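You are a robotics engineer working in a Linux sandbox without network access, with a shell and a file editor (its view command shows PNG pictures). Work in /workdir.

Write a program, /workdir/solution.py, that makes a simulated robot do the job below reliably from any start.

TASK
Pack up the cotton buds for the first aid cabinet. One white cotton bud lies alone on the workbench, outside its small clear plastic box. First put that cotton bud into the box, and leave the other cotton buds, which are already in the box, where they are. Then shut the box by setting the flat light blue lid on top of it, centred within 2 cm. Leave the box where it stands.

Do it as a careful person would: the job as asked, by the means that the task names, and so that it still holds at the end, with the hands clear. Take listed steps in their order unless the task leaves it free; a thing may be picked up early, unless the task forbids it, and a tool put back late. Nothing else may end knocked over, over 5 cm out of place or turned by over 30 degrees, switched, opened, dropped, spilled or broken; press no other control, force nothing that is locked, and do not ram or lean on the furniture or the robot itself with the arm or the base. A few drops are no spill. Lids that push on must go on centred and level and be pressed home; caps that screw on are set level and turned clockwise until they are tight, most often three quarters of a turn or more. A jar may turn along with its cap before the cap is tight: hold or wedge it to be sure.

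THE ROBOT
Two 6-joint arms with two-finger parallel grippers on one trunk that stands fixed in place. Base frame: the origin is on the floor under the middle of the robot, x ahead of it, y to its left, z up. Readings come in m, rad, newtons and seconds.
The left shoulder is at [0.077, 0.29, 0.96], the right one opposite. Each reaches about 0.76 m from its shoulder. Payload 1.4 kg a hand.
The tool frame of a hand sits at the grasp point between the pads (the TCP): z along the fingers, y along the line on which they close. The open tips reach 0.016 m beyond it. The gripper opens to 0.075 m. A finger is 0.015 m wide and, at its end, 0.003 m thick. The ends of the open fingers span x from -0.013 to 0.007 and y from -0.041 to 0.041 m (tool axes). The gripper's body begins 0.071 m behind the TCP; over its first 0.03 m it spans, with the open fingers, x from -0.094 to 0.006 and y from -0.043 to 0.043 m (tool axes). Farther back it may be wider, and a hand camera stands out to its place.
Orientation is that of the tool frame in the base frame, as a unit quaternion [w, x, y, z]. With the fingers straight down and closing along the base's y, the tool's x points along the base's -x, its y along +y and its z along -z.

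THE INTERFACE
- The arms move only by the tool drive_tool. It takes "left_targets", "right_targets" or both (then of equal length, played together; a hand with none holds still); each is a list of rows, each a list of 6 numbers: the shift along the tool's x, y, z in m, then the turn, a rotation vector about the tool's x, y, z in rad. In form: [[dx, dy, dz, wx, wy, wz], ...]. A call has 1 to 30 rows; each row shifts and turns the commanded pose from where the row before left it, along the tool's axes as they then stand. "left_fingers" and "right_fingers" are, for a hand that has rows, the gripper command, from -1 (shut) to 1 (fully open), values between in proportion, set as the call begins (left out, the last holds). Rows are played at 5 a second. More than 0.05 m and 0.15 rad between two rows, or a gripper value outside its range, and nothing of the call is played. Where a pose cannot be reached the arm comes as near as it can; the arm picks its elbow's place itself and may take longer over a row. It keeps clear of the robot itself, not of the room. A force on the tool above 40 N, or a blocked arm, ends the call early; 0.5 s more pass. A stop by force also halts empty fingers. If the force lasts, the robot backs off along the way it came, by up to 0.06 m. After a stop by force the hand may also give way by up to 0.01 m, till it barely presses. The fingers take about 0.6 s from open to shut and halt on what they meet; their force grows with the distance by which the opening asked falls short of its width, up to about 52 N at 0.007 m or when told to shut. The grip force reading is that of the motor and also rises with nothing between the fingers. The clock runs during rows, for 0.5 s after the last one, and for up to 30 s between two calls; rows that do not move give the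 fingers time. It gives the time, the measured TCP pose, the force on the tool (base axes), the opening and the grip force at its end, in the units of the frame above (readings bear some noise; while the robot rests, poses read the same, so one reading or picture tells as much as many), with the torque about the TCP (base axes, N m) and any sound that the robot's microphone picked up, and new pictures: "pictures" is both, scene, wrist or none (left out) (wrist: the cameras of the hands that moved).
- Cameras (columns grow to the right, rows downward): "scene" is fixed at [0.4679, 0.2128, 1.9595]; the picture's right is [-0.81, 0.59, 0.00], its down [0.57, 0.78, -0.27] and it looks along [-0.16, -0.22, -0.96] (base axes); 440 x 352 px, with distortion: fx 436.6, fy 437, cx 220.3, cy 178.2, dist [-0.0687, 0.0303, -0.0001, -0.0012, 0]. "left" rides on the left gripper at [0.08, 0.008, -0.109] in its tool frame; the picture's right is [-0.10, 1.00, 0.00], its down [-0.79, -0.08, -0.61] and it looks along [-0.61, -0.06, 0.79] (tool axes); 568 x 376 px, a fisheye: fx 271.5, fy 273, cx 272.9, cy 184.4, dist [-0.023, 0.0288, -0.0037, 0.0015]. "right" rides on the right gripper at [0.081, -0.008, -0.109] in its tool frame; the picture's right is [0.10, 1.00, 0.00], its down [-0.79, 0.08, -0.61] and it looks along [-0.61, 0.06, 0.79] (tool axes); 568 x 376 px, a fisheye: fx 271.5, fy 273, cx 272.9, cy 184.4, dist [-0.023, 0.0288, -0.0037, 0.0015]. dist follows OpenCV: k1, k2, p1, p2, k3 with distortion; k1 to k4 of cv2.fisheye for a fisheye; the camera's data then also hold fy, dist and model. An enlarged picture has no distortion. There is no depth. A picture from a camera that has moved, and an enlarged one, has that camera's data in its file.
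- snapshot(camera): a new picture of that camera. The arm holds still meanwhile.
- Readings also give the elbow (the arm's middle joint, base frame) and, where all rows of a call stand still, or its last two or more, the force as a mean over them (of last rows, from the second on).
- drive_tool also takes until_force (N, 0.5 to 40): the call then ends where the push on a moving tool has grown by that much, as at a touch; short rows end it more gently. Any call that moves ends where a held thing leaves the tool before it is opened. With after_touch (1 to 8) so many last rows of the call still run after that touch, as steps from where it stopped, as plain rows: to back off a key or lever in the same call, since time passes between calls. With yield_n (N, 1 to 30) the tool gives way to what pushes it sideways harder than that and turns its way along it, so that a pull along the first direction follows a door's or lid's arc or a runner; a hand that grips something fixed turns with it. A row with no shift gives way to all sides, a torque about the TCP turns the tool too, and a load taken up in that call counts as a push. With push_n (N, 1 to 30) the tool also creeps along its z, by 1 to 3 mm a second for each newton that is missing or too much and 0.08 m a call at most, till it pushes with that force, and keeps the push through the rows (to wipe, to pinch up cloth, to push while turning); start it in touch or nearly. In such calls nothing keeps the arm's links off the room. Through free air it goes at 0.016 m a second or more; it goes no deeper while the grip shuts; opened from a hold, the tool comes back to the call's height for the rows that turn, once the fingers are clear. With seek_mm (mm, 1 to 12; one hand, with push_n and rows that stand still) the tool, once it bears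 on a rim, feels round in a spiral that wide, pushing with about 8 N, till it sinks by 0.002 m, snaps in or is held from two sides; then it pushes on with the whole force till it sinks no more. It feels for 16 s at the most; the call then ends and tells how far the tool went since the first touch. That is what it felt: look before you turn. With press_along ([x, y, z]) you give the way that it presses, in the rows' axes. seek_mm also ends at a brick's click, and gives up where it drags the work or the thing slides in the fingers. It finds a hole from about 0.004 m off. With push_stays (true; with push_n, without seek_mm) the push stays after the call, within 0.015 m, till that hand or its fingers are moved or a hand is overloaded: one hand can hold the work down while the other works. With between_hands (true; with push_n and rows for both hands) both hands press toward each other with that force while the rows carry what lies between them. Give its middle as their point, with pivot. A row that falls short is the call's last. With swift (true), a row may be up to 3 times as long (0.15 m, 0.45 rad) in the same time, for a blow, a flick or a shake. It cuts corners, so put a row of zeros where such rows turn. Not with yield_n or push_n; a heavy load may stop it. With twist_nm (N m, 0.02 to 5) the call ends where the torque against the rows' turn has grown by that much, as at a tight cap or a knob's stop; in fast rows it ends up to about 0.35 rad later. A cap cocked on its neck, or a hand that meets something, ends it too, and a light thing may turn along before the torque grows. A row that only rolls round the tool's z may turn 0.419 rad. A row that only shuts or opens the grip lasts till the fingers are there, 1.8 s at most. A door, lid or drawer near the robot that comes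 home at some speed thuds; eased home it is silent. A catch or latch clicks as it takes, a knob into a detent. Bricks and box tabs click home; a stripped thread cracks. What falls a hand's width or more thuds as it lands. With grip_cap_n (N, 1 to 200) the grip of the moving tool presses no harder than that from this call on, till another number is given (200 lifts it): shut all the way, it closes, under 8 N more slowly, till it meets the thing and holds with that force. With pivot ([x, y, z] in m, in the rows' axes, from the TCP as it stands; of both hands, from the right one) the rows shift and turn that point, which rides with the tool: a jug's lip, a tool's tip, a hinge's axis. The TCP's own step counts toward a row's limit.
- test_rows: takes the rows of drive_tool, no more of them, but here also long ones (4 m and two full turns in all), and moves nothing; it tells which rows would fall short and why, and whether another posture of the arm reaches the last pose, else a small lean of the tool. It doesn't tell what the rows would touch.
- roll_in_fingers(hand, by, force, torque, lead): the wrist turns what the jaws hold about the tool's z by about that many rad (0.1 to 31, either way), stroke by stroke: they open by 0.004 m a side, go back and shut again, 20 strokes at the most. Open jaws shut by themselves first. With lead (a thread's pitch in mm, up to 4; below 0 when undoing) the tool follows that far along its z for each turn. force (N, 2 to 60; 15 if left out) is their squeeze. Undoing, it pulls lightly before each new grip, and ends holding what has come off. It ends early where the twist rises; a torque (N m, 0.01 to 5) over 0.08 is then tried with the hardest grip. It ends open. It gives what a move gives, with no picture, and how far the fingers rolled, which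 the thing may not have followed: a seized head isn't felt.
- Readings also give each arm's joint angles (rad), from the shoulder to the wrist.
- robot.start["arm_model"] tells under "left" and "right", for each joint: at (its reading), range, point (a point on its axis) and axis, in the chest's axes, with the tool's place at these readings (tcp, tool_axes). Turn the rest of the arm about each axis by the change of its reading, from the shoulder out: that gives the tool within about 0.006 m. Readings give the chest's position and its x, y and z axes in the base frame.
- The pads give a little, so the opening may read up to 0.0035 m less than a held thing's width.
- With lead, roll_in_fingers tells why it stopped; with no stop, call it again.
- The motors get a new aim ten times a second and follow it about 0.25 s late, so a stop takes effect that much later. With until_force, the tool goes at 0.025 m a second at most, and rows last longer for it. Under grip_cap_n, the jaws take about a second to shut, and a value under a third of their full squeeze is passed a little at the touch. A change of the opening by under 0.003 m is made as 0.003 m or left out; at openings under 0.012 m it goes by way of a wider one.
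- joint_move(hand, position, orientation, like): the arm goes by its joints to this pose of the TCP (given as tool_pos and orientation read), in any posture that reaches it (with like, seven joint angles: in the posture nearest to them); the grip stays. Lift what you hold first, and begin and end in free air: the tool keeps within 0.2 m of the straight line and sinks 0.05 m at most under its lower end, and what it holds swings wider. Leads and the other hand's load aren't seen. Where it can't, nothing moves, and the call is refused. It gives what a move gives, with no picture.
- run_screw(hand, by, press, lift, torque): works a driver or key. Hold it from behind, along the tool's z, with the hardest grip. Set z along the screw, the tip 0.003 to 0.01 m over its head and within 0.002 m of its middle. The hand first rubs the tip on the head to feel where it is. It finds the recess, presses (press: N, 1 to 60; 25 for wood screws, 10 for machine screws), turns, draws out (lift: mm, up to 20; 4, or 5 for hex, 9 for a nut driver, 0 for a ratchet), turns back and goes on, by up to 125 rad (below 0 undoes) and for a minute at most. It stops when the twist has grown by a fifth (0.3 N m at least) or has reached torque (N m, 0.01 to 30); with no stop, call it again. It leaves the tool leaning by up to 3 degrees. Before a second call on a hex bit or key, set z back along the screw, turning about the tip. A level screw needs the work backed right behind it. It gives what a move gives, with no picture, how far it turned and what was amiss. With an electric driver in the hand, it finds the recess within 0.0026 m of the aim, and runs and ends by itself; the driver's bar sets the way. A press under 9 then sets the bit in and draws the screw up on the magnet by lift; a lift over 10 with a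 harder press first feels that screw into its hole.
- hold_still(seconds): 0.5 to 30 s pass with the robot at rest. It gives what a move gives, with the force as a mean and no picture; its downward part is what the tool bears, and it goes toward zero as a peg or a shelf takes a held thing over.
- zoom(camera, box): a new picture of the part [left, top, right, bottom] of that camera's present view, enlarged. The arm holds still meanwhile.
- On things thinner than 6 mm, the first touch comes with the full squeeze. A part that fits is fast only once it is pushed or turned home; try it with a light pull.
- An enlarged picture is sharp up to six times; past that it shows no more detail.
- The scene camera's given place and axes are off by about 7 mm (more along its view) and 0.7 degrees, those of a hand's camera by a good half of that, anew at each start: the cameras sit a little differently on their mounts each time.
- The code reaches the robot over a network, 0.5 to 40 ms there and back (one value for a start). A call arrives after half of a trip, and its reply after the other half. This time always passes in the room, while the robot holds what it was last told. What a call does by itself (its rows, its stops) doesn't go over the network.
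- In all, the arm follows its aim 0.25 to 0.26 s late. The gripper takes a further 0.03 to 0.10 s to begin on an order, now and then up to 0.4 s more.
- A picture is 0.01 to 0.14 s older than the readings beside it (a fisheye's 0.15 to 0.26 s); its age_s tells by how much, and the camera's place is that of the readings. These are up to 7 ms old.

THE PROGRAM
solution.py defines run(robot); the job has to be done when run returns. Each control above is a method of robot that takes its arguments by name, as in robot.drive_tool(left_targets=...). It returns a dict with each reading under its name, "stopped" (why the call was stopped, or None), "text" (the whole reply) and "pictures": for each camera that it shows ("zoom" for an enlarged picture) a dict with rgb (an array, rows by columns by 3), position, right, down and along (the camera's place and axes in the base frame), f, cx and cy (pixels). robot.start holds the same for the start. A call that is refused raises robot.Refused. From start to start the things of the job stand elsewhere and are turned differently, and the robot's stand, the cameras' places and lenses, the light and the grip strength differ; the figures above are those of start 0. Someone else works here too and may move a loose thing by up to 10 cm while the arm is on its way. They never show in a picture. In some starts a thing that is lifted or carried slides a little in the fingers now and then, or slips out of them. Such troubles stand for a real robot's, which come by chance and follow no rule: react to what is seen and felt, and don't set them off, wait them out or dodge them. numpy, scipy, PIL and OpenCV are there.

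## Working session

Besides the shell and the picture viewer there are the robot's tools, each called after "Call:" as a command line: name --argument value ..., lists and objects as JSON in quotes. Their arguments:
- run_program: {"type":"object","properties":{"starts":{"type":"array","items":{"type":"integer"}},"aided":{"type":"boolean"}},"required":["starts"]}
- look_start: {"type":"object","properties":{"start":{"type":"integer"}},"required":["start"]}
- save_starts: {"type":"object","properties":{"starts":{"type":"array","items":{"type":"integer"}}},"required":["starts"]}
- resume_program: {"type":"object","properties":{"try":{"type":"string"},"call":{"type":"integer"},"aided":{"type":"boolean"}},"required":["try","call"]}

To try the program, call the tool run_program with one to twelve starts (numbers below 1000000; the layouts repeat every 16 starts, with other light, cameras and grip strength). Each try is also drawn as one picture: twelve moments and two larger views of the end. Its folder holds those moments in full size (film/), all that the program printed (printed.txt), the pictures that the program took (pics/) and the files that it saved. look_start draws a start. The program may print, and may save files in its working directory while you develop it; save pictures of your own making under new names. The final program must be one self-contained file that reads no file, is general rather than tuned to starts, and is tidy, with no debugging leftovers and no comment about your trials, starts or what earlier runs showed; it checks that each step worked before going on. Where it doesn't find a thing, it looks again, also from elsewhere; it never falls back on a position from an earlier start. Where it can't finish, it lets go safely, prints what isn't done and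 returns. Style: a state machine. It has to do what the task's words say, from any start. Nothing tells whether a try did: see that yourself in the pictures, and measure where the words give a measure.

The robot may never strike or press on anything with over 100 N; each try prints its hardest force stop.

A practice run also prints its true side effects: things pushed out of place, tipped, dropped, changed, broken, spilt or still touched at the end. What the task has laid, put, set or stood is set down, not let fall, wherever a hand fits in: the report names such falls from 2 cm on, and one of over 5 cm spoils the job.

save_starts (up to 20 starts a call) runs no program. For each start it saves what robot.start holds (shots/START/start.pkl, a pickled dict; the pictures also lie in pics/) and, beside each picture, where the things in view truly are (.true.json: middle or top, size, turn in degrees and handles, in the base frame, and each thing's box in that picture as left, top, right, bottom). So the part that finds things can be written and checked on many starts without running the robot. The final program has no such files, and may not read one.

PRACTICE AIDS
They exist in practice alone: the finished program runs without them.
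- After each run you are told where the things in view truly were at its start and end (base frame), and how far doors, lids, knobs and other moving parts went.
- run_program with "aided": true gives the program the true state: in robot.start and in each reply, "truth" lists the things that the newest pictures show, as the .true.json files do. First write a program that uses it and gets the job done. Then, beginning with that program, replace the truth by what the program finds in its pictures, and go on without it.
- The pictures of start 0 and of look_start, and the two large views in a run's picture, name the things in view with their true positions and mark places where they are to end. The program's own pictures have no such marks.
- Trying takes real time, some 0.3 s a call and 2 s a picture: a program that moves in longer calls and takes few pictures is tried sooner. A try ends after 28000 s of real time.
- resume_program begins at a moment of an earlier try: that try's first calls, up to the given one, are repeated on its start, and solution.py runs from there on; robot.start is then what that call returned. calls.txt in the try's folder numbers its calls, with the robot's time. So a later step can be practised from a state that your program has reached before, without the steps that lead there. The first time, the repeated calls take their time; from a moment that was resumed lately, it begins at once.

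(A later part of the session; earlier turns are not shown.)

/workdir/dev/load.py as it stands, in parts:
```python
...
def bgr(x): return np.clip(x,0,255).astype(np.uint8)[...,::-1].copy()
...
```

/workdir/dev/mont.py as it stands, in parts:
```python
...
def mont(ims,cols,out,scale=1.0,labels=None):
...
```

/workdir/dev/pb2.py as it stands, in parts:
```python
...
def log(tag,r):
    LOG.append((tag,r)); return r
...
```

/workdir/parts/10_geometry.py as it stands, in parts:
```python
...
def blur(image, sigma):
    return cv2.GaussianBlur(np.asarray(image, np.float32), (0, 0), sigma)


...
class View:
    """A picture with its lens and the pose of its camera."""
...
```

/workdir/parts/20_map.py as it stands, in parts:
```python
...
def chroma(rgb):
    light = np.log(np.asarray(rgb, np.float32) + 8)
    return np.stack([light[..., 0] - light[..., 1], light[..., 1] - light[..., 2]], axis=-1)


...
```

```bash
cd /workdir; cat parts/20_map.py parts/30_find.py
```

```text
# ---------------------------------------------------------------- the map of the bench top

CELL = 0.001
AREA = (0.16, 0.78, -0.42, 0.52)


def chroma(rgb):
    light = np.log(np.asarray(rgb, np.float32) + 8)
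    return np.stack([light[..., 0] - light[..., 1], light[..., 1] - light[..., 2]], axis=-1)


def wood_mask(rgb, valid):
    """Cells in the colour of the bench top, which is the commonest warm colour in view."""
    tint = chroma(blur(rgb, 1.0))
    warm = valid & (tint[..., 1] > 0.4) & (tint[..., 0] > 0) & (rgb[..., 1] > 45)
    if warm.sum() < 200:
        return warm
    off = tint - np.median(tint[warm], axis=0)
    return valid & (np.abs(off[..., 0]) < 0.13) & (off[..., 1] > -0.33) & (off[..., 1] < 0.45) & (rgb[..., 1] > 40)


def grain(rgb, mask, fine, coarse):
    """The pattern of the wood between two scales, without shading and with strong marks tamed."""
    light = np.log(np.asarray(rgb, np.float32) @ np.float32([0.3, 0.6, 0.1]) + 8)
    weight = mask.astype(np.float32)

    def smooth(image, sigma):
        return blur(image * weight, sigma) / (blur(weight, sigma) + 1e-6)

    band = smooth(light, fine) - smooth(light, coarse)
    band -= smooth(band, coarse)
    return 0.02 * np.tanh(band / 0.02) * weight


class BenchMap:
    """The bench top from above, pieced together from the scene camera. Its frame is the job's frame."""

    def __init__(self, views, height):
        self.height = height
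        xs, ys = np.arange(AREA[0], AREA[1], CELL), np.arange(AREA[2], AREA[3], CELL)
        self.points = np.stack(np.broadcast_arrays(xs[:, None], ys[None, :], height), axis=-1)
        total, weights = np.zeros(self.points.shape, np.float32), np.zeros(self.points.shape[:2], np.float32)
        for view in views:
            pixels = view.pixels(self.points)
            border = np.minimum(pixels, view.size - 1 - pixels).min(axis=-1)
            weight = np.clip((border - 1) / 20, 0, 1) * (view.focal[0] / 1000) ** 4
            total += sample(view.rgb.astype(np.float32), pixels) * weight[..., None]
            weights += weight
        self.rgb = total / (weights[..., None] + 1e-9)
        self.wood = wood_mask(self.rgb, weights > 0)
        self.mask = cv2.erode(self.wood.astype(np.uint8), disc(2)) > 0
        self.grains = {scales: grain(self.rgb, self.mask, *scales) for scales in ((2.0, 7.0), (1.0, 4.0))}

    def window(self, centre, reach):
        low = np.maximum(np.round((centre[:2] - reach - self.points[0, 0, :2]) / CELL).astype(int), 0)
        high = np.maximum(np.round((centre[:2] + reach - self.points[0, 0, :2]) / CELL).astype(int), low + 1)
        return slice(low[0], high[0]), slice(low[1], high[1])

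    def seen_from(self, view, window, coarsest):
        """The view laid onto the map, and the cells where it shows wood sharply enough."""
        points = self.points[window]
        pixels = view.pixels(points)
        offset = points - view.pose[:3, 3]
        footprint = (offset ** 2).sum(axis=-1) / np.abs(offset[..., 2]) / view.focal[0]
        valid = view.inside(pixels) & (footprint < coarsest)
        rgb = sample(blur(view.rgb, 0.7), pixels)
        return rgb, cv2.erode(wood_mask(rgb, valid).astype(np.uint8), disc(2)) > 0

    def slide(self, points, camera):
        """How far points of the top seem to move, in x and y, per step of the camera's pose."""
        rays = points - camera[:3, 3]
        moves = np.concatenate([np.broadcast_to(np.eye(3), (len(rays), 3, 3)), np.cross(np.eye(3), rays[:, None])], axis=1)
        return moves[..., :2] - moves[..., 2:] * (rays[:, None, :2] / rays[:, None, 2:])

    def refine(self, view, scales, rounds):
        """Moves view.pose till the grain matches. Returns the match, its area and the pose's covariance."""
        window = self.window(view.pose[:3, 3] + 0.1 * view.pose[:3, 2], 0.22)
        theirs = self.grains[scales][window]
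        their_slope = np.stack(np.gradient(theirs), axis=-1) / CELL
        for _ in range(rounds):
            rgb, mask = self.seen_from(view, window, 0.003)
            mask &= self.mask[window]
            ours = grain(rgb, mask, *scales)
            mask = cv2.erode(mask.astype(np.uint8), disc(2)) > 0
            if mask.sum() < 2000:
                return 0.0, 0.0, np.eye(6)
            error = (ours * (theirs[mask].std() / ours[mask].std()) - theirs) * mask
            local = (blur(error ** 2, 5) / (blur(mask, 5) + 1e-6))[mask]
            weight = 1 / (local + np.median(local))
            slide = self.slide(self.points[window][mask], view.pose)
            our_slope = np.stack(np.gradient(ours), axis=-1) * (theirs[mask].std() / ours[mask].std() / CELL)
            a = np.einsum("nij,nj->ni", slide, their_slope[mask])
            b = np.einsum("nij,nj->ni", slide, our_slope[mask])
            both = (a + b) / 2
            normal = (both * weight[:, None]).T @ both
            shared = (a * weight[:, None]).T @ b
            step = np.linalg.solve(0.3 * normal + 0.35 * (shared + shared.T), both.T @ (weight * error[mask]))
            view.pose = nudged(view.pose, step)
            if np.abs(slide.transpose(0, 2, 1) @ step).max() < 1e-4:
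                break
        match = (weight * ours[mask] * theirs[mask]).sum() / np.sqrt((weight * ours[mask] ** 2).sum() * (weight * theirs[mask] ** 2).sum())
        return match, mask.sum() * CELL ** 2, 30 * np.linalg.inv(0.5 * (shared + shared.T))

    def guesses(self, view, tilt, swing, rise, shift):
        """The likeliest camera poses within so many steps of tilt, swing and rise and so far a shift."""
        window = self.window(view.pose[:3, 3] + 0.1 * view.pose[:3, 2], 0.2)
        rgb, mask = self.seen_from(view, window, 0.003)
        ours = np.tanh(grain(rgb, mask, 2.0, 7.0) / 0.006)[::2, ::2]
        theirs = np.tanh(self.grains[2.0, 7.0][window] / 0.006)[::2, ::2]
        pad = int(shift / (2 * CELL))
        theirs = np.pad(theirs, pad)
        corners = np.float32([[0.3, 0.3], [0.7, 0.3], [0.7, 0.7], [0.3, 0.7]]) * ours.shape
        origin = self.points[window][0, 0]
        rays = (origin + np.c_[corners * 2 * CELL, np.zeros(4)] - view.pose[:3, 3])
        middle = np.array(np.nonzero(mask)).mean(axis=1) / 2 if mask.any() else corners.mean(axis=0)
        found = []
        for rx, ry, rz, dz in itertools.product(range(-tilt, tilt + 1), range(-tilt, tilt + 1), range(-swing, swing + 1), range(-rise, rise + 1)):
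            camera = nudged(view.pose, np.array([0, 0, dz * 0.045 * -rays[0, 2], rx * 0.04, ry * 0.04, rz * 0.035]))
            turned = rays @ view.pose[:3, :3] @ camera[:3, :3].T
            landed = camera[:3, 3] + turned * (self.height - camera[2, 3]) / turned[:, 2:]
            landed = (landed - origin)[:, :2] / (2 * CELL)
            warp = cv2.getPerspectiveTransform(np.float32(corners[:, ::-1]), np.float32(landed[:, ::-1]))
            back = middle[::-1] - cv2.perspectiveTransform(middle[None, None, ::-1].copy(), warp)[0, 0]
            warp = np.array([[1, 0, back[0]], [0, 1, back[1]], [0, 0, 1]]) @ warp
            warped = cv2.warpPerspective(ours, warp, ours.shape[::-1])
            _, best, _, at = cv2.minMaxLoc(cv2.matchTemplate(theirs, warped, cv2.TM_CCORR))
            camera[:2, 3] += (np.array(at) - pad + back)[::-1] * 2 * CELL
            found.append((best / (np.linalg.norm(warped) + 1e-9), camera))
        return [camera for _, camera in sorted(found, key=lambda item: -item[0])]
# ---------------------------------------------------------------- finding the lid

def lid_coloured(rgb):
    tint = chroma(rgb)
    return (tint[..., 0] < -0.025) & (tint[..., 0] > -0.3) & (np.abs(tint[..., 1] + 0.05) < 0.2) & (rgb[..., 1] > 55)


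def find_lid(view, height, tolerance):
    """The lid's top as a light blue rectangle of about the right size on that level, or None."""
    xs, ys = np.arange(AREA[0], AREA[1], 2 * CELL), np.arange(AREA[2], AREA[3], 2 * CELL)
    points = np.stack(np.broadcast_arrays(xs[:, None], ys[None, :], height), axis=-1)
    mask = lid_coloured(sample(blur(view.rgb, 0.8), view.pixels(points))).astype(np.uint8)
    mask = cv2.morphologyEx(mask, cv2.MORPH_OPEN, disc(2))
    best, least = None, tolerance
    for outline in cv2.findContours(mask, cv2.RETR_EXTERNAL, cv2.CHAIN_APPROX_NONE)[0]:
        if len(outline) < 60:
            continue
        corners = cv2.boxPoints(cv2.minAreaRect(outline))[:, ::-1] * 2 * CELL + (AREA[0], AREA[2])
        short, long = sorted(np.diff(corners[:3], axis=0), key=np.linalg.norm)
        sizes = np.array([np.linalg.norm(long), np.linalg.norm(short)])
        fill = cv2.contourArea(outline) * (2 * CELL) ** 2 / sizes.prod()
        misfit = max(np.abs(np.log((sizes + 2 * CELL) / LID[:2])).max(), 0.9 - fill)
        if misfit < least:
            best, least = flat_pose(*corners.mean(axis=0), height, np.arctan2(long[1], long[0])), misfit
    return best


LID_CORNERS = np.array([[1, 1, 0], [-1, 1, 0], [-1, -1, 0], [1, -1, 0]]) * np.array(LID) / 2


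def lid_outline(view, lid, reach):
    """Pixels on the edges of the lid's top, sought so many pixels around where they are expected."""
    side = np.repeat(np.arange(4), 30)
    start, end = LID_CORNERS[side], LID_CORNERS[(side + 1) % 4]
    points = start + (end - start) * np.tile(np.linspace(0.04, 0.96, 30), 4)[:, None]
    pixels = view.pixels(apply(lid, points))
    along = unit(view.pixels(apply(lid, points + 0.01 * (end - start))) - pixels)
    outward = along[:, ::-1] * (1, -1)
    outward *= np.sign((outward * (pixels - view.pixels(apply(lid, 0.99 * points)))).sum(axis=1))[:, None]
    steps = np.arange(-reach - 4, reach + 4.01, 0.25)
    lines = pixels[:, None] + outward[:, None] * steps[:, None]
    rgb = np.mean([sample(view.rgb.astype(np.float32), lines + shift * along[:, None]) for shift in (-1.5, 0, 1.5)], axis=0)
    fall = -ndimage.gaussian_filter1d((rgb[..., 2] / 255) ** 1.5, 4, axis=1, order=1)
    fall[:, :16] = fall[:, -16:] = 0
    at = np.clip(fall.argmax(axis=1), 16, len(steps) - 17)
    rows = np.arange(len(at))
    within, beyond = rgb[rows, at - 14], rgb[rows, at + 14]
    good = lid_coloured(within) & (beyond[:, 2] < 0.8 * within[:, 2]) & view.inside(lines[rows, at], 5)
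    good &= (at > 16) & (at < len(steps) - 17)
    return lines[rows, at][good], side[good]


def fit_lid(views, lid, spread, reaches):
    """Fits the lid's pose to its edges, within the given spread (shift, turn) of the guess.

    Returns the pose and the share of each side that agrees with it."""
    guess, step = lid, np.zeros(6)

    def misses(step):
        corners = apply(nudged(guess, step * spread), LID_CORNERS)
        found = []
        for view, rays, side in outlines:
            normals = unit(np.cross(corners - view.pose[:3, 3], np.roll(corners, -1, axis=0) - view.pose[:3, 3]))
            found.append((rays * normals[side]).sum(axis=1) * view.focal[0])
        return np.concatenate(found)

    for reach in reaches:
        outlines = [(view, *lid_outline(view, lid, reach)) for view in views]
        outlines = [(view, view.rays(pixels), side) for view, pixels, side in outlines if len(side)]
        if not outlines:
            return guess, np.zeros(4)
        soft = reach / 8

        def costs(step):
            miss = misses(step) / soft
            return np.r_[np.sign(miss) * np.sqrt(np.log1p(miss ** 2)), step]

        step = optimize.least_squares(costs, step).x
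        lid = nudged(guess, step * spread)
    sides = np.concatenate([side for _, _, side in outlines])
    return lid, np.bincount(sides[np.abs(misses(step)) < 1.0], minlength=4) / 30 / len(views)


# ---------------------------------------------------------------- finding cotton buds

def whiteness(rgb):
    return np.log(np.asarray(rgb, np.float32).min(axis=-1) + 25)


def white_lines(rgb, origin):
    """Places and directions of thin white lines as long as a bud, in a picture from above; the plainest first."""
    white = blur(whiteness(rgb), 0.6)
    size = int(np.hypot(*white.shape)) + 2
    best, heading = np.zeros_like(white), np.zeros_like(white)
    for degrees in range(0, 180, 3):
        warp = cv2.getRotationMatrix2D((white.shape[1] / 2, white.shape[0] / 2), degrees, 1)
        warp[:, 2] += (size - np.array(white.shape[::-1])) / 2
        turned = cv2.warpAffine(white, warp, (size, size))
        ridge = np.clip(turned - np.maximum(np.roll(turned, 3, 0), np.roll(turned, -3, 0)), -0.1, 0.5)
        score = cv2.warpAffine(cv2.blur(ridge, (66, 1)), warp, white.shape[::-1], flags=cv2.INTER_LINEAR | cv2.WARP_INVERSE_MAP)
        heading[score > best] = np.radians(90 - degrees)
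        best = np.maximum(best, score)
    cells = np.argwhere((best > 0.12) & (best == cv2.dilate(best, disc(2))))
    lines = []
    for cell in sorted(cells, key=lambda cell: -best[tuple(cell)]):
        line = flat_pose(*(origin[:2] + cell * CELL), origin[2], heading[tuple(cell)])
        if not any(same_line(line, other) for other in lines):
            lines.append(line)
    return lines[:40]


def same_line(one, other):
    along, across, _ = np.abs(apply(np.linalg.inv(one), other[:3, 3]))
    return along < 0.6 * BUD[0] and across < 0.0025 + 0.05 * along


def bud_pattern():
    """Points over and around a bud, and how white each is."""
    x, y = np.meshgrid(np.arange(-0.042, 0.0421, 0.00025), np.arange(-0.0035, 0.00351, 0.00025), indexing="ij")
    head = ((np.abs(x) - 0.0302) / 0.0075) ** 2 + (y / (BUD[1] / 2)) ** 2 < 1
    shape = (head | (np.abs(y) < 0.0012)) & (np.abs(x) < BUD[0] / 2)
    return np.stack([x, y, 0 * x], axis=-1)[::2, ::2], blur(shape, 2.0)[::2, ::2]


BUD_POINTS, BUD_SHAPE = bud_pattern()


def fit_bud(view, bud, along=0.012):
    """Slides and turns a bud on its level till it fits the picture. Returns its pose and the match."""
    white = whiteness(view.rgb)
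    shape = BUD_SHAPE - BUD_SHAPE.mean()

    def moved(step):
        return bud @ flat_pose(step[0] * 0.001, step[1] * 0.001, 0, step[2] * 0.02)

    def mismatch(step):
        seen = sample(white, view.pixels(apply(moved(step), BUD_POINTS)))
        seen = np.clip(seen, *np.percentile(seen, (25, 85)))
        seen -= seen.mean()
        return -(seen * shape).sum() / (np.linalg.norm(seen) * np.linalg.norm(shape) + 1e-9)

    if not view.inside(view.pixels(apply(bud, BUD_POINTS[[0, -1], 0]))).all():
        return bud, 0.0
    step = min(([x, 0.0, 0.0] for x in np.arange(-along, along + 1e-6, 0.002) * 1000), key=mismatch)
    fit = optimize.minimize(mismatch, step, method="Nelder-Mead",
                            options=dict(initial_simplex=np.vstack([step, step + np.eye(3)]), xatol=0.03, fatol=1e-4))
    return moved(fit.x), -fit.fun
```

```bash
cd /workdir; cat dev/load.py dev/mont.py dev/pb2.py dev/tail_log.py; cat dev/t8.py; cat dev/t6.py
```

```text
import glob,sys,pickle,json,time
for f in sorted(glob.glob('/workdir/parts/*.py')): exec(compile(open(f).read(),f,'exec'))
sys.path.insert(0,'/workdir/dev')
from mont import mont
np.set_printoptions(precision=2, suppress=True, linewidth=170)
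def bgr(x): return np.clip(x,0,255).astype(np.uint8)[...,::-1].copy()
def fmt(d): return np.r_[d[:3]*1000,np.degrees(d[3:])]
import sys,cv2,numpy as np
def mont(ims,cols,out,scale=1.0,labels=None):
    ims=[cv2.imread(i) if isinstance(i,str) else i for i in ims]
    ims=[cv2.cvtColor(i,cv2.COLOR_GRAY2BGR) if i.ndim==2 else i for i in ims]
    if scale!=1: ims=[cv2.resize(i,None,fx=scale,fy=scale,interpolation=cv2.INTER_CUBIC if scale>1 else cv2.INTER_AREA) for i in ims]
    h=max(i.shape[0] for i in ims);w=max(i.shape[1] for i in ims)
    rows=(len(ims)+cols-1)//cols
    M=np.zeros((rows*h,cols*w,3),np.uint8)
    for k,i in enumerate(ims):
        y,x=(k//cols)*h,(k%cols)*w
        M[y:y+i.shape[0],x:x+i.shape[1]]=i
        if labels: cv2.putText(M,str(labels[k]),(x+4,y+14),0,0.45,(0,0,255),1)
    cv2.imwrite(out,M)
if __name__=='__main__':
    mont(sys.argv[4:],int(sys.argv[2]),sys.argv[1],float(sys.argv[3]),[s.split('/')[-1][:-4] for s in sys.argv[4:]])
import numpy as np, pickle, cv2, os, time
from scipy.spatial.transform import Rotation as Rot
np.set_printoptions(precision=4, suppress=True, linewidth=160)
LOG=[]
def quat_R(q): return Rot.from_quat([q[1],q[2],q[3],q[0]]).as_matrix()
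def tool_R(psi,pitch):
    R0=np.diag([-1.,1,-1])
    return Rot.from_euler('z',psi,degrees=True).as_matrix()@Rot.from_euler('y',-pitch,degrees=True).as_matrix()@R0
class Arm:
    def __init__(s,robot,side):
        s.r=robot;s.side=side
        s.p=np.array(robot.start[side+'_tool_pos']);s.R=quat_R(robot.start[side+'_orientation'])
        s.last=robot.start
    def go(s,p,R,step=0.03,ang=0.12,tag='',settle=2,**kw):
        p=np.array(p,float)
        rv=Rot.from_matrix(s.R.T@R).as_rotvec()
        n=int(max(1,np.ceil(np.linalg.norm(p-s.p)/step),np.ceil(np.linalg.norm(rv)/ang)))
        rows=[];Rc=s.R.copy();d=(p-s.p)/n
        for i in range(n):
            rows.append([float(x) for x in list(Rc.T@d)+list(rv/n)])
            Rc=Rc@Rot.from_rotvec(rv/n).as_matrix()
        rows+=[[0.]*6]*settle
        while rows:
            k=dict(kw);k[s.side+'_targets']=rows[:30];rows=rows[30:]
            r=s.r.drive_tool(**k)
        s.p=p;s.R=R;s.last=r
        Rm=quat_R(r[s.side+'_orientation'])
        if 0: print(tag,'t',r['time'],'cmd',p,'err mm',1000*(np.array(r[s.side+'_tool_pos'])-p),'rot err deg',np.degrees(Rot.from_matrix(Rm@R.T).as_rotvec()),'F',r[s.side+'_wrist_force'],'w',r[s.side+'_grip_width'],'q',r[s.side+'_joint angles'],r['stopped'])
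        s.r.note(tag,(p,R))
        return r
def log(tag,r):
    LOG.append((tag,r)); return r
def save(): pickle.dump(LOG,open('log.pkl','wb'))
def project(pic,P):
    d=np.atleast_2d(P)-pic['position']
    c=np.stack([d@pic['right'],d@pic['down'],d@pic['along']],-1)
    if pic.get('model')=='fisheye':
        r=np.hypot(c[:,0],c[:,1]);th=np.arctan2(r,c[:,2]);k=pic['dist']
        td=th*(1+k[0]*th**2+k[1]*th**4+k[2]*th**6+k[3]*th**8)
        x=c[:,0]/r*td;y=c[:,1]/r*td
    else:
        x=c[:,0]/c[:,2];y=c[:,1]/c[:,2]
    return np.stack([pic['f']*x+pic['cx'],pic.get('fy',pic['f'])*y+pic['cy']],-1)
def truth(r,name):
    return [t for t in (r['truth'] if isinstance(r['truth'],list) else r['truth']['things']) if t['name']==name]
class Kin:
    def __init__(s,start,side):
        m=start['arm_model'][side];k=[0,1,3,4,5,6]
        C=np.array(start['chest axes']).T;c=np.array(start['chest position'])
        s.k=k;s.q0=np.array(m['at'])[k];s.lim=np.array(m['range'])[k]
        s.pt=np.array(m['point'])[k]@C.T+c;s.ax=np.array(m['axis'])[k]@C.T
        s.ax/=np.linalg.norm(s.ax,axis=1)[:,None]
        s.p0=np.array(start[side+'_tool_pos']);s.R0=quat_R(start[side+'_orientation'])
    def fk(s,q):
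        R=np.eye(3);t=np.zeros(3);A=[];P=[]
        Rs=Rot.from_rotvec(s.ax*(q-s.q0)[:,None]).as_matrix()
        for i in range(6):
            A.append(R@s.ax[i]);P.append(R@s.pt[i]+t)
            t=R@(s.pt[i]-Rs[i]@s.pt[i])+t;R=R@Rs[i]
        p=R@s.p0+t;A=np.array(A)
        return p,R@s.R0,np.vstack([np.cross(A,p-np.array(P)).T,A.T])
    def ik(s,p,R,q=None):
        q=s.q0.copy() if q is None else q.copy()
        for it in range(60):
            pp,RR,J=s.fk(q)
            e=np.r_[p-pp,Rot.from_matrix(R@RR.T).as_rotvec()]
            if np.abs(e).max()<1e-6: return q
            d=np.linalg.solve(J.T@J+1e-5*np.eye(6),J.T@e)
            q=np.clip(q+d*min(1,0.4/np.abs(d).max()),s.lim[:,0],s.lim[:,1])
        return None
class Rel(Arm):
    def go(s,p,R,**kw):
        s.p=np.array(s.last[s.side+'_tool_pos']);s.R=quat_R(s.last[s.side+'_orientation'])
        return Arm.go(s,p,R,**kw)
def tiles(robot,sc,zoom=3.0):
    X,Y=np.meshgrid(np.arange(.31,.68,.02),np.arange(-.2,.36,.02))
    u=project(sc,np.stack([X,Y,0*X+.78],-1).reshape(-1,3))
    u=u[(u>0).all(1)&(u[:,0]<440)&(u[:,1]<352)]
    w,h=440/zoom,352/zoom
    lo,hi=u.min(0),u.max(0)
    nx,ny=int(np.ceil((hi[0]-lo[0])/(w-8))),int(np.ceil((hi[1]-lo[1])/(h-8)))
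    for x in np.linspace(lo[0],hi[0]-w,nx):
        for y in np.linspace(lo[1],hi[1]-h,ny):
            if ((u[:,0]>x)&(u[:,0]<x+w)&(u[:,1]>y)&(u[:,1]<y+h)).sum()>10:
                log('tile',robot.zoom(camera='scene',box=[int(max(x,0)),int(max(y,0)),int(x+w),int(y+h)]))

# ---- development logging only
import pickle as _pickle
class _Logged:
    def __init__(s, robot):
        s._r = robot; s.start = robot.start; s.Refused = robot.Refused; s.log = [("start", {}, robot.start)]
    def note(s, tag, data=None):
        s.log.append(("note", {"tag": tag}, data))
    def __getattr__(s, name):
        def call(**kw):
            r = getattr(s._r, name)(**kw); s.log.append((name, kw, r)); return r
        return call
_run = run
def run(robot):
    global LOGGED
    LOGGED = _Logged(robot)
    try: _run(LOGGED)
    finally: _pickle.dump(LOGGED.log, open("log.pkl", "wb"))
exec(open('dev/load.py').read())
import os
bad=0
for s in sorted(map(int,os.listdir('shots'))):
    st=pickle.load(open(f'shots/{s}/start.pkl','rb'));T=json.load(open(f'shots/{s}/pics/000_scene.true.json'))['things']
    v=View(st['pictures']['scene']);lid=[t for t in T if t['name']=='cotton bud box lid'][0]
    l=find_lid(v,0.8,0.25)
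    if l is None or np.linalg.norm(l[:2,3]-lid['centre'][:2])>0.035: print('lid miss',s,l)
for s in (12,8,7,4,13,27):
    L=pickle.load(open(f'runs/003_start{s}/log.pkl','rb'));D=dict(L)
    V=lambda r:View(list(r['pictures'].values())[0])
    l=find_lid(V(D['scene']),0.8,0.25);z=V(D['zlid'])
    l,sh=fit_lid([z],l,np.array([.02,.02,.05,1e-5,1e-5,.1]),(20,6,3))
    print(s,'lid',l[:3,3]*1000,np.degrees(yaw_of(l)),sh)
    h=l[2,3]-LID[2]
    views=[V(r) for t,r in L if t in('scene','tile')]
    M=BenchMap(views,h)
    t0=time.time();lines=white_lines(M.rgb,M.points[0,0]+[0,0,0.003]);t1=time.time()
    out=[]
    for ln in lines:
        v=max(views,key=lambda v:v.focal[0]*v.inside(v.pixels(apply(ln,BUD_POINTS[[0,-1],0])),5).all())
        b,m=fit_bud(v,ln);b2,m2=fit_bud(V(D['zbox']),b)
        out.append('(%.1f %.1f %.0f|%.2f %.2f)'%(*(b2[:2,3]*1000),np.degrees(yaw_of(b2))%180,m,m2))
    print('  %.1f %.1f'%(t1-t0,time.time()-t1),' '.join(out))
    for t,r in L:
        if t=='Llid':
            v=V(r);v.pose=M.guesses(v,2,3,2,0.04)[0];M.refine(v,(2.0,7.0),20);m=M.refine(v,(1.0,4.0),10)[0]
            l2,sh=fit_lid([v],l,np.array([.005,.005,.005,.05,.05,.05]),(8,4,3))
            l3,sh3=fit_lid([v],l,np.array([.005,.005,1e-5,1e-5,1e-5,.05]),(8,4,3))
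            print('  hand %.2f'%m,fmt(difference(l2,l)),sh,fmt(difference(l3,l))[[0,1,5]])
exec(open('dev/load.py').read())
from probe_base import Kin,quat_R
L=pickle.load(open('runs/004_start6/log.pkl','rb'))
def apexes(v,T,w):
    out=[]
    g=v.rgb.astype(np.float32).mean(2)
    for s in(-1,1):
        u=v.pixels(apply(T,[0.004,s*(w/2+0.0015),0.015]))
        x0,y0=int(u[0]-30),int(u[1]-45);p=cv2.resize(g[y0:y0+90,x0:x0+60],None,fx=4,fy=4,interpolation=cv2.INTER_CUBIC)
        th=(np.percentile(p,5)+np.percentile(p,70))/2
        lab,n=ndimage.label(p<th);m=lab==np.bincount(lab[-1][lab[-1]>0]).argmax()
        top=np.nonzero(m.any(1))[0][0];xs=np.nonzero(m[top+30])[0]
        out.append([x0+(xs.mean()+.5)/4-.5,y0+top/4-.5])
    return np.array(out)
A=[]
for i,(n,k,r) in enumerate(L):
    if n=='drive_tool': last=r
    if n=='zoom' and k['camera']=='left':
        T=pose(quat_R(last['left_orientation']),last['left_tool_pos']);v=View(r['pictures']['zoom']);w=last['left_grip_width']
        a=apexes(v,T,w);rays=v.rays(a)@T[:3,:3];c=apply(np.linalg.inv(T),v.pose[:3,3])
        print(w,a.ravel(),c*1000,(rays/rays[:,2:]).round(4).tolist());A.append((w,rays/rays[:,2:]))
        if w>.07: print((np.linalg.inv(T)@v.pose).round(4).tolist())
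ws=np.array([a[0] for a in A if a[0]>0]);sep=np.array([a[1][1,1]-a[1][0,1] for a in A if a[0]>0])
k,b=np.polyfit(ws,sep,1);print('dz',1000/k,'2delta',1000*b/k, 'res',1000*(sep-k*ws-b)/k)
# side view
M=BenchMap([View(list(r['pictures'].values())[0]) for n,k,r in L if k.get('camera')=='scene'],0.78)
i=[i for i,(n,k,r) in enumerate(L) if n=='zoom' and k['camera']=='right'][0]
r=L[i-2][2];v=View(r['pictures']['right']);p0=v.pose.copy();v.pose=M.guesses(v,2,3,2,0.04)[0];M.refine(v,(2.0,7.0),25);print(M.refine(v,(1.0,4.0),15)[:2],fmt(difference(v.pose,p0)))
z=View(L[i][2]['pictures']['zoom']);z.pose=v.pose@np.linalg.inv(p0)@z.pose
T=pose(quat_R(r['left_orientation']),r['left_tool_pos']);T=nudged(T,np.r_[-.0015,-.001,-.0035,np.radians([.9,.2,-2.1])])
X,Z=np.meshgrid(np.arange(-.11,.03,.0002),np.arange(-.11,.03,.0002))
im=bgr(sample(z.rgb,z.pixels(apply(T,np.stack([X,0*X-.011,Z],-1)))))
im=(255*(im/255.)**.55).astype(np.uint8)
for q in range(0,700,50): cv2.line(im,(q,0),(q,700),(0,0,255) if q==550 else (120,120,0),1);cv2.line(im,(0,q),(700,q),(0,0,255) if q==550 else (120,120,0),1)
cv2.imwrite('v1.png',im)
```

```bash
cd /workdir; cat solution.py | tail -60; cat > dev/t9.py <<'EOF'
exec(open('dev/load.py').read())
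import os
rows=[]
for s in sorted(map(int,os.listdir('shots'))):
    st=pickle.load(open(f'shots/{s}/start.pkl','rb'));T=json.load(open(f'shots/{s}/pics/000_scene.true.json'))['things']
    v=View(st['pictures']['scene']);lid=[t for t in T if t['name']=='cotton bud box lid']
    if not lid: print(s,'no lid');continue
    l,t,r,b=lid[0]['box'] if 'box' in lid[0] else list(lid[0].values())[-1]
    c=v.rgb[int((t+b)/2)-2:int((t+b)/2)+3,int((l+r)/2)-2:int((l+r)/2)+3].reshape(-1,3).mean(0)
    tint=chroma(blur(v.rgb,1));warm=(tint[...,1]>0.4)&(tint[...,0]>0)&(v.rgb[...,1]>45)
    w=np.median(tint[warm],axis=0)
    print(s,c,chroma(c),w,chroma(c)-w,np.median(v.rgb[warm],axis=0))
print(T[:4])
EOF
python dev/t9.py
```

```text
    X,Y=np.meshgrid(np.arange(.31,.68,.02),np.arange(-.2,.36,.02))
    u=project(sc,np.stack([X,Y,0*X+.78],-1).reshape(-1,3))
    u=u[(u>0).all(1)&(u[:,0]<440)&(u[:,1]<352)]
    w,h=440/zoom,352/zoom
    lo,hi=u.min(0),u.max(0)
    nx,ny=int(np.ceil((hi[0]-lo[0])/(w-8))),int(np.ceil((hi[1]-lo[1])/(h-8)))
    for x in np.linspace(lo[0],hi[0]-w,nx):
        for y in np.linspace(lo[1],hi[1]-h,ny):
            if ((u[:,0]>x)&(u[:,0]<x+w)&(u[:,1]>y)&(u[:,1]<y+h)).sum()>10:
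                log('tile',robot.zoom(camera='scene',box=[int(max(x,0)),int(max(y,0)),int(x+w),int(y+h)]))
def run(robot):
    st=robot.start;np.set_printoptions(precision=1)
    out=open('out.txt','w')
    L=Arm(robot,'left');Rr=Arm(robot,'right');K=Kin(st,'left')
    Rr.go([0.25,-0.47,1.02],tool_R(0,0),tag='parkR')
    L.go([0.36,0.15,0.95],tool_R(-30,20),tag='via')
    P=np.array([0.43,-0.07,0.86]);R=tool_R(-90,30)
    def meas(r): return np.array(r['left_tool_pos']),quat_R(r['left_orientation'])
    def rep(tag,r,P,R):
        p,Rm=meas(r);print(tag,'%.1f'%r['time'],1000*(p-P),np.degrees(Rot.from_matrix(Rm@R.T).as_rotvec()),1000*(K.ik(p,Rm)-K.ik(P,R)),file=out)
    def play(qs):
        rows=[]
        for q in qs:
            p,Rn,_=K.fk(q);rows.append([float(x) for x in [*(L.R.T@(p-L.p)),*Rot.from_matrix(L.R.T@Rn).as_rotvec()]]);L.p=p;L.R=Rn
        return robot.drive_tool(left_targets=rows)
    r=L.go(P,R);rep('arrive',r,P,R)
    for i in range(5): rep('still',robot.drive_tool(left_targets=[[0]*6]*5),P,R)
    for i in range(2): rep('hold',robot.hold_still(seconds=3),P,R)
    rng=np.random.default_rng(0);B=np.array([5,10,9,9,5,4])*1e-3
    for k in range(5):
        G=P+rng.uniform(-.006,.006,3);qg=K.ik(G,R);push=B*0.8;prev=np.zeros(6)
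        for it in range(5):
            e=qg-K.ik(*meas(r))
            if it: push=np.where(prev!=0,np.clip(push+e*prev*0.8,0.2*B,2*B),push)
            prev=np.sign(e)*(np.abs(e)>0.001)
            r=play([qg+prev*push]*3+[qg]);rep('pulse%d'%it,r,G,R)
    for k in range(5):
        G=P+rng.uniform(-.006,.006,3);qg=K.ik(G,R)
        for it in range(2):
            amp=np.linspace(1.7,0.6,8)*(-1)**np.arange(8)
            r=play([qg+a*B for a in np.repeat(amp,2)]+[qg]);rep('dither%d'%it,r,G,R)
    out.close()

# ---- development logging only
import pickle as _pickle
class _Logged:
    def __init__(s, robot):
        s._r = robot; s.start = robot.start; s.Refused = robot.Refused; s.log = [("start", {}, robot.start)]
    def note(s, tag, data=None):
        s.log.append(("note", {"tag": tag}, data))
    def __getattr__(s, name):
        def call(**kw):
            r = getattr(s._r, name)(**kw); s.log.append((name, kw, r)); return r
        return call
_run = run
def run(robot):
    global LOGGED
    LOGGED = _Logged(robot)
    try: _run(LOGGED)
    finally: _pickle.dump(LOGGED.log, open("log.pkl", "wb"))
0 [151.24 164.6  172.44] [-0.08 -0.04] [0.24 0.73] [-0.32 -0.78] [179. 137.  62.]
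1 [154.44 171.6  184.76] [-0.1  -0.07] [0.23 0.73] [-0.33 -0.8 ] [174. 136.  61.]
2 [167.12 170.4  170.16] [-0.02  0.  ] [0.3  0.81] [-0.32 -0.81] [186. 135.  54.]
3 [140.28 155.52 159.84] [-0.1  -0.03] [0.24 0.78] [-0.34 -0.81] [163. 124.  52.]
4 [136.88 151.36 155.76] [-0.1  -0.03] [0.26 0.79] [-0.35 -0.81] [154. 115.  47.]
5 [154.72 173.72 185.16] [-0.11 -0.06] [0.22 0.69] [-0.33 -0.75] [180. 143.  69.]
6 [156.16 181.16 191.24] [-0.14 -0.05] [0.19 0.76] [-0.33 -0.81] [184. 148.  64.]
7 [154.12 168.   173.12] [-0.08 -0.03] [0.25 0.77] [-0.33 -0.79] [175. 134.  57.]
8 [181.56 188.96 188.36] [-0.04  0.  ] [0.29 0.81] [-0.33 -0.8 ] [199. 147.  61.]
9 [159.6  171.96 175.6 ] [-0.07 -0.02] [0.26 0.79] [-0.33 -0.81] [164. 125.  51.]
10 [151.16 165.72 173.12] [-0.09 -0.04] [0.23 0.76] [-0.32 -0.8 ] [177. 139.  59.]
11 [135.32 154.56 157.92] [-0.13 -0.02] [0.2  0.79] [-0.33 -0.81] [166. 134.  56.]
12 [132.56 151.64 163.04] [-0.13 -0.07] [0.21 0.75] [-0.34 -0.82] [149. 119.  52.]
13 [180.48 199.84 211.36] [-0.1  -0.05] [0.23 0.75] [-0.33 -0.8 ] [208. 163.  71.]
14 [136.8  145.64 142.84] [-0.06  0.02] [0.28 0.83] [-0.34 -0.81] [155. 114.  44.]
15 [163.2  189.84 204.2 ] [-0.14 -0.07] [0.2  0.74] [-0.35 -0.81] [162. 129.  57.]
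101 [189.2  205.68 209.4 ] [-0.08 -0.02] [0.22 0.78] [-0.3 -0.8] [186. 146.  59.]
102 [131.8  148.64 156.56] [-0.11 -0.05] [0.21 0.75] [-0.32 -0.8 ] [167. 134.  58.]
103 [135.2  150.6  156.68] [-0.1  -0.04] [0.22 0.75] [-0.32 -0.79] [155. 121.  52.]
104 [156.96 174.24 182.16] [-0.1  -0.04] [0.21 0.72] [-0.31 -0.77] [173. 139.  61.]
105 [152.44 173.92 188.4 ] [-0.13 -0.08] [0.2  0.71] [-0.33 -0.79] [170. 136.  61.]
106 [152.72 165.68 166.6 ] [-0.08 -0.01] [0.24 0.79] [-0.32 -0.8 ] [190. 148.  61.]
107 [156.68 171.6  170.52] [-0.09  0.01] [0.22 0.77] [-0.31 -0.76] [190. 150.  62.]
108 [157.96 173.56 179.32] [-0.09 -0.03] [0.23 0.79] [-0.32 -0.82] [181. 142.  59.]
109 [140.72 155.32 160.72] [-0.09 -0.03] [0.23 0.78] [-0.33 -0.81] [164. 128.  53.]
110 [155.32 167.12 168.88] [-0.07 -0.01] [0.26 0.78] [-0.33 -0.79] [166. 124.  54.]
111 [153.96 172.12 171.08] [-0.11  0.01] [0.23 0.79] [-0.34 -0.79] [170. 131.  53.]
112 [117.8  137.44 145.4 ] [-0.15 -0.05] [0.19 0.74] [-0.33 -0.8 ] [136. 110.  47.]
113 [163.68 183.4  192.04] [-0.11 -0.04] [0.21 0.72] [-0.32 -0.77] [172. 136.  62.]
114 [133.72 150.8  152.2 ] [-0.11 -0.01] [0.22 0.81] [-0.33 -0.82] [161. 126.  51.]
115 [152.56 169.96 174.36] [-0.1  -0.02] [0.24 0.78] [-0.34 -0.8 ] [175. 135.  57.]
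116 [131.6  145.4  144.92] [-0.09  0.  ] [0.25 0.8 ] [-0.34 -0.8 ] [162. 125.  50.]
217 [142.04 165.48 174.56] [-0.15 -0.05] [0.19 0.78] [-0.34 -0.83] [155. 126.  52.]
318 [161.32 181.4  187.12] [-0.11 -0.03] [0.2  0.77] [-0.31 -0.8 ] [193. 156.  66.]
419 [120.   135.88 146.08] [-0.12 -0.07] [0.21 0.76] [-0.33 -0.83] [141. 112.  48.]
520 [137.92 147.88 148.48] [-0.07 -0.  ] [0.26 0.83] [-0.32 -0.83] [166. 126.  50.]
[{'name': 'cotton bud', 'centre': [0.42, 0.1, 0.782], 'size': [0.074, 0.004, 0.005], 'yaw': -60.0, 'tilt': 0, 'foot_top_z': [0.78, 0.785], 'box': [256, 120, 271, 153]}, {'name': 'cotton bud box', 'centre': [0.43, -0.12, 0.791], 'size': [0.086, 0.056, 0.022], 'yaw': -90.0, 'tilt': 0, 'foot_top_z': [0.78, 0.802], 'box': [238, 221, 272, 269]}, {'name': 'cotton bud box lid', 'centre': [0.535, 0.054, 0.784], 'size': [0.09, 0.06, 0.008], 'yaw': 0.0, 'tilt': 0, 'foot_top_z': [0.78, 0.787], 'box': [292, 148, 340, 184]}, {'name': 'wax applicator', 'centre': [0.49, 0.17, 0.807], 'size': [0.056, 0.056, 0.054], 'yaw': -90.0, 'tilt': 0, 'foot_top_z': [0.78, 0.834], 'box': [287, 94, 315, 122]}]
```

View /workdir/runs/003_start12/film.png

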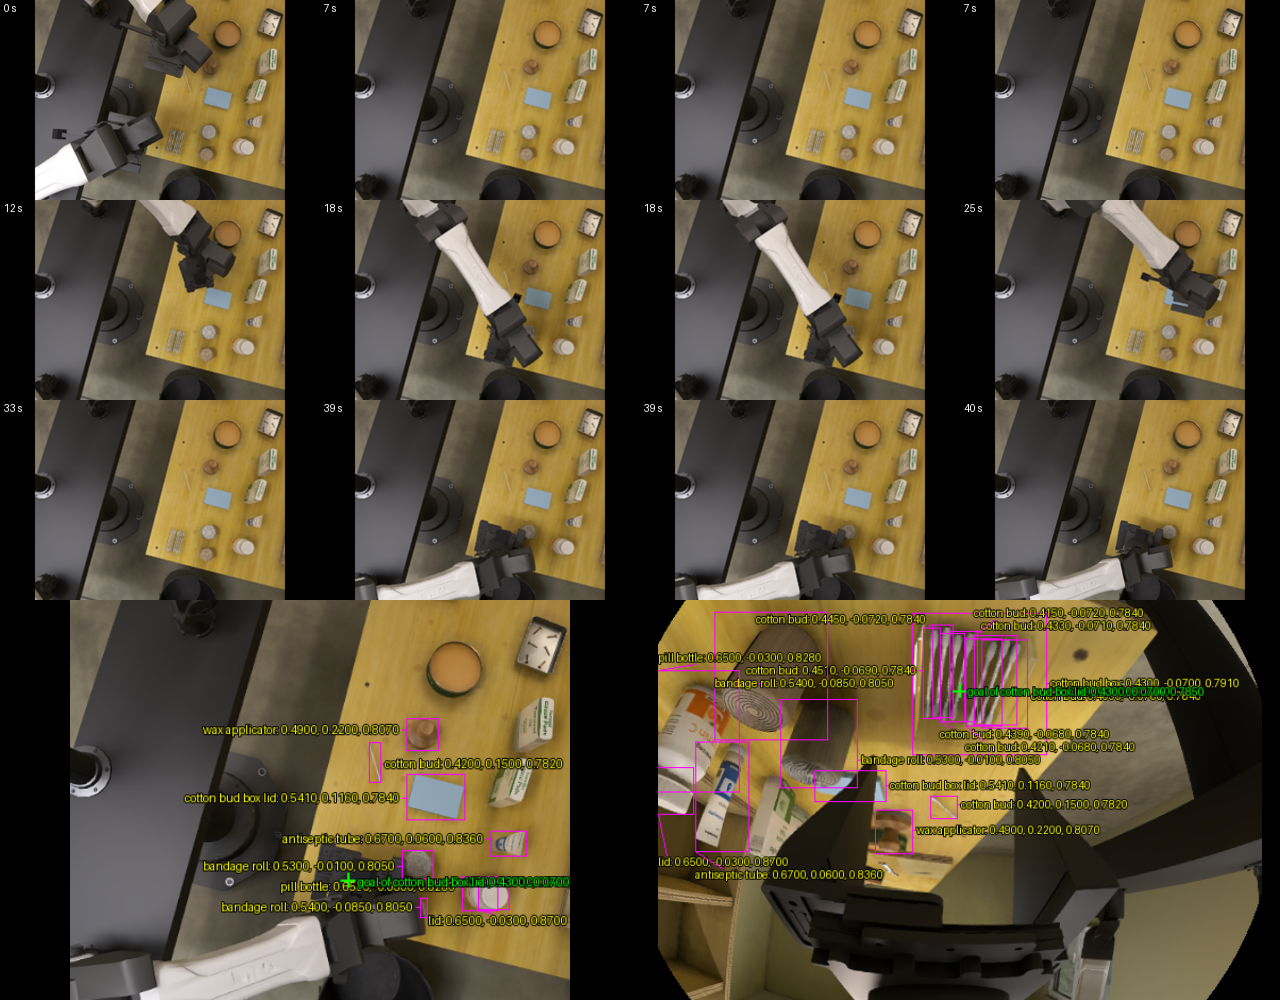

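```bash
cd /workdir; cat > dev/t10.py <<'EOF'
exec(open('dev/load.py').read())
ims=[]
for s in (12,8,7,4,13,27):
    L=pickle.load(open(f'runs/003_start{s}/log.pkl','rb'));D=dict(L)
    if s==12: print([t for t,r in L])
    ims.append(bgr(list(D['zwbox']['pictures'].values())[0]['rgb']))
mont(ims,3,'v1.png',0.85)
ims=[]
for s in (12,8,7,4,13,27):
    L=pickle.load(open(f'runs/003_start{s}/log.pkl','rb'));D=dict(L)
    ims.append(bgr(list(D['zbox']['pictures'].values())[0]['rgb']))
mont(ims,3,'v2.png',1)
EOF
python dev/t10.py
```

```text
['start', 'parkR', 'parkL', 'scene', 'tile', 'tile', 'tile', 'tile', 'tile', 'tile', 'zbox', 'zlid', 'via', 'Lbud', 'Lbud', 'budup', 'Lbox', 'Lbox', 'zwbox', 'boxup', 'Llid', 'Llid', 'lidup', 'via', 'parkL', 'via', 'Rbox', 'Rbox']
```

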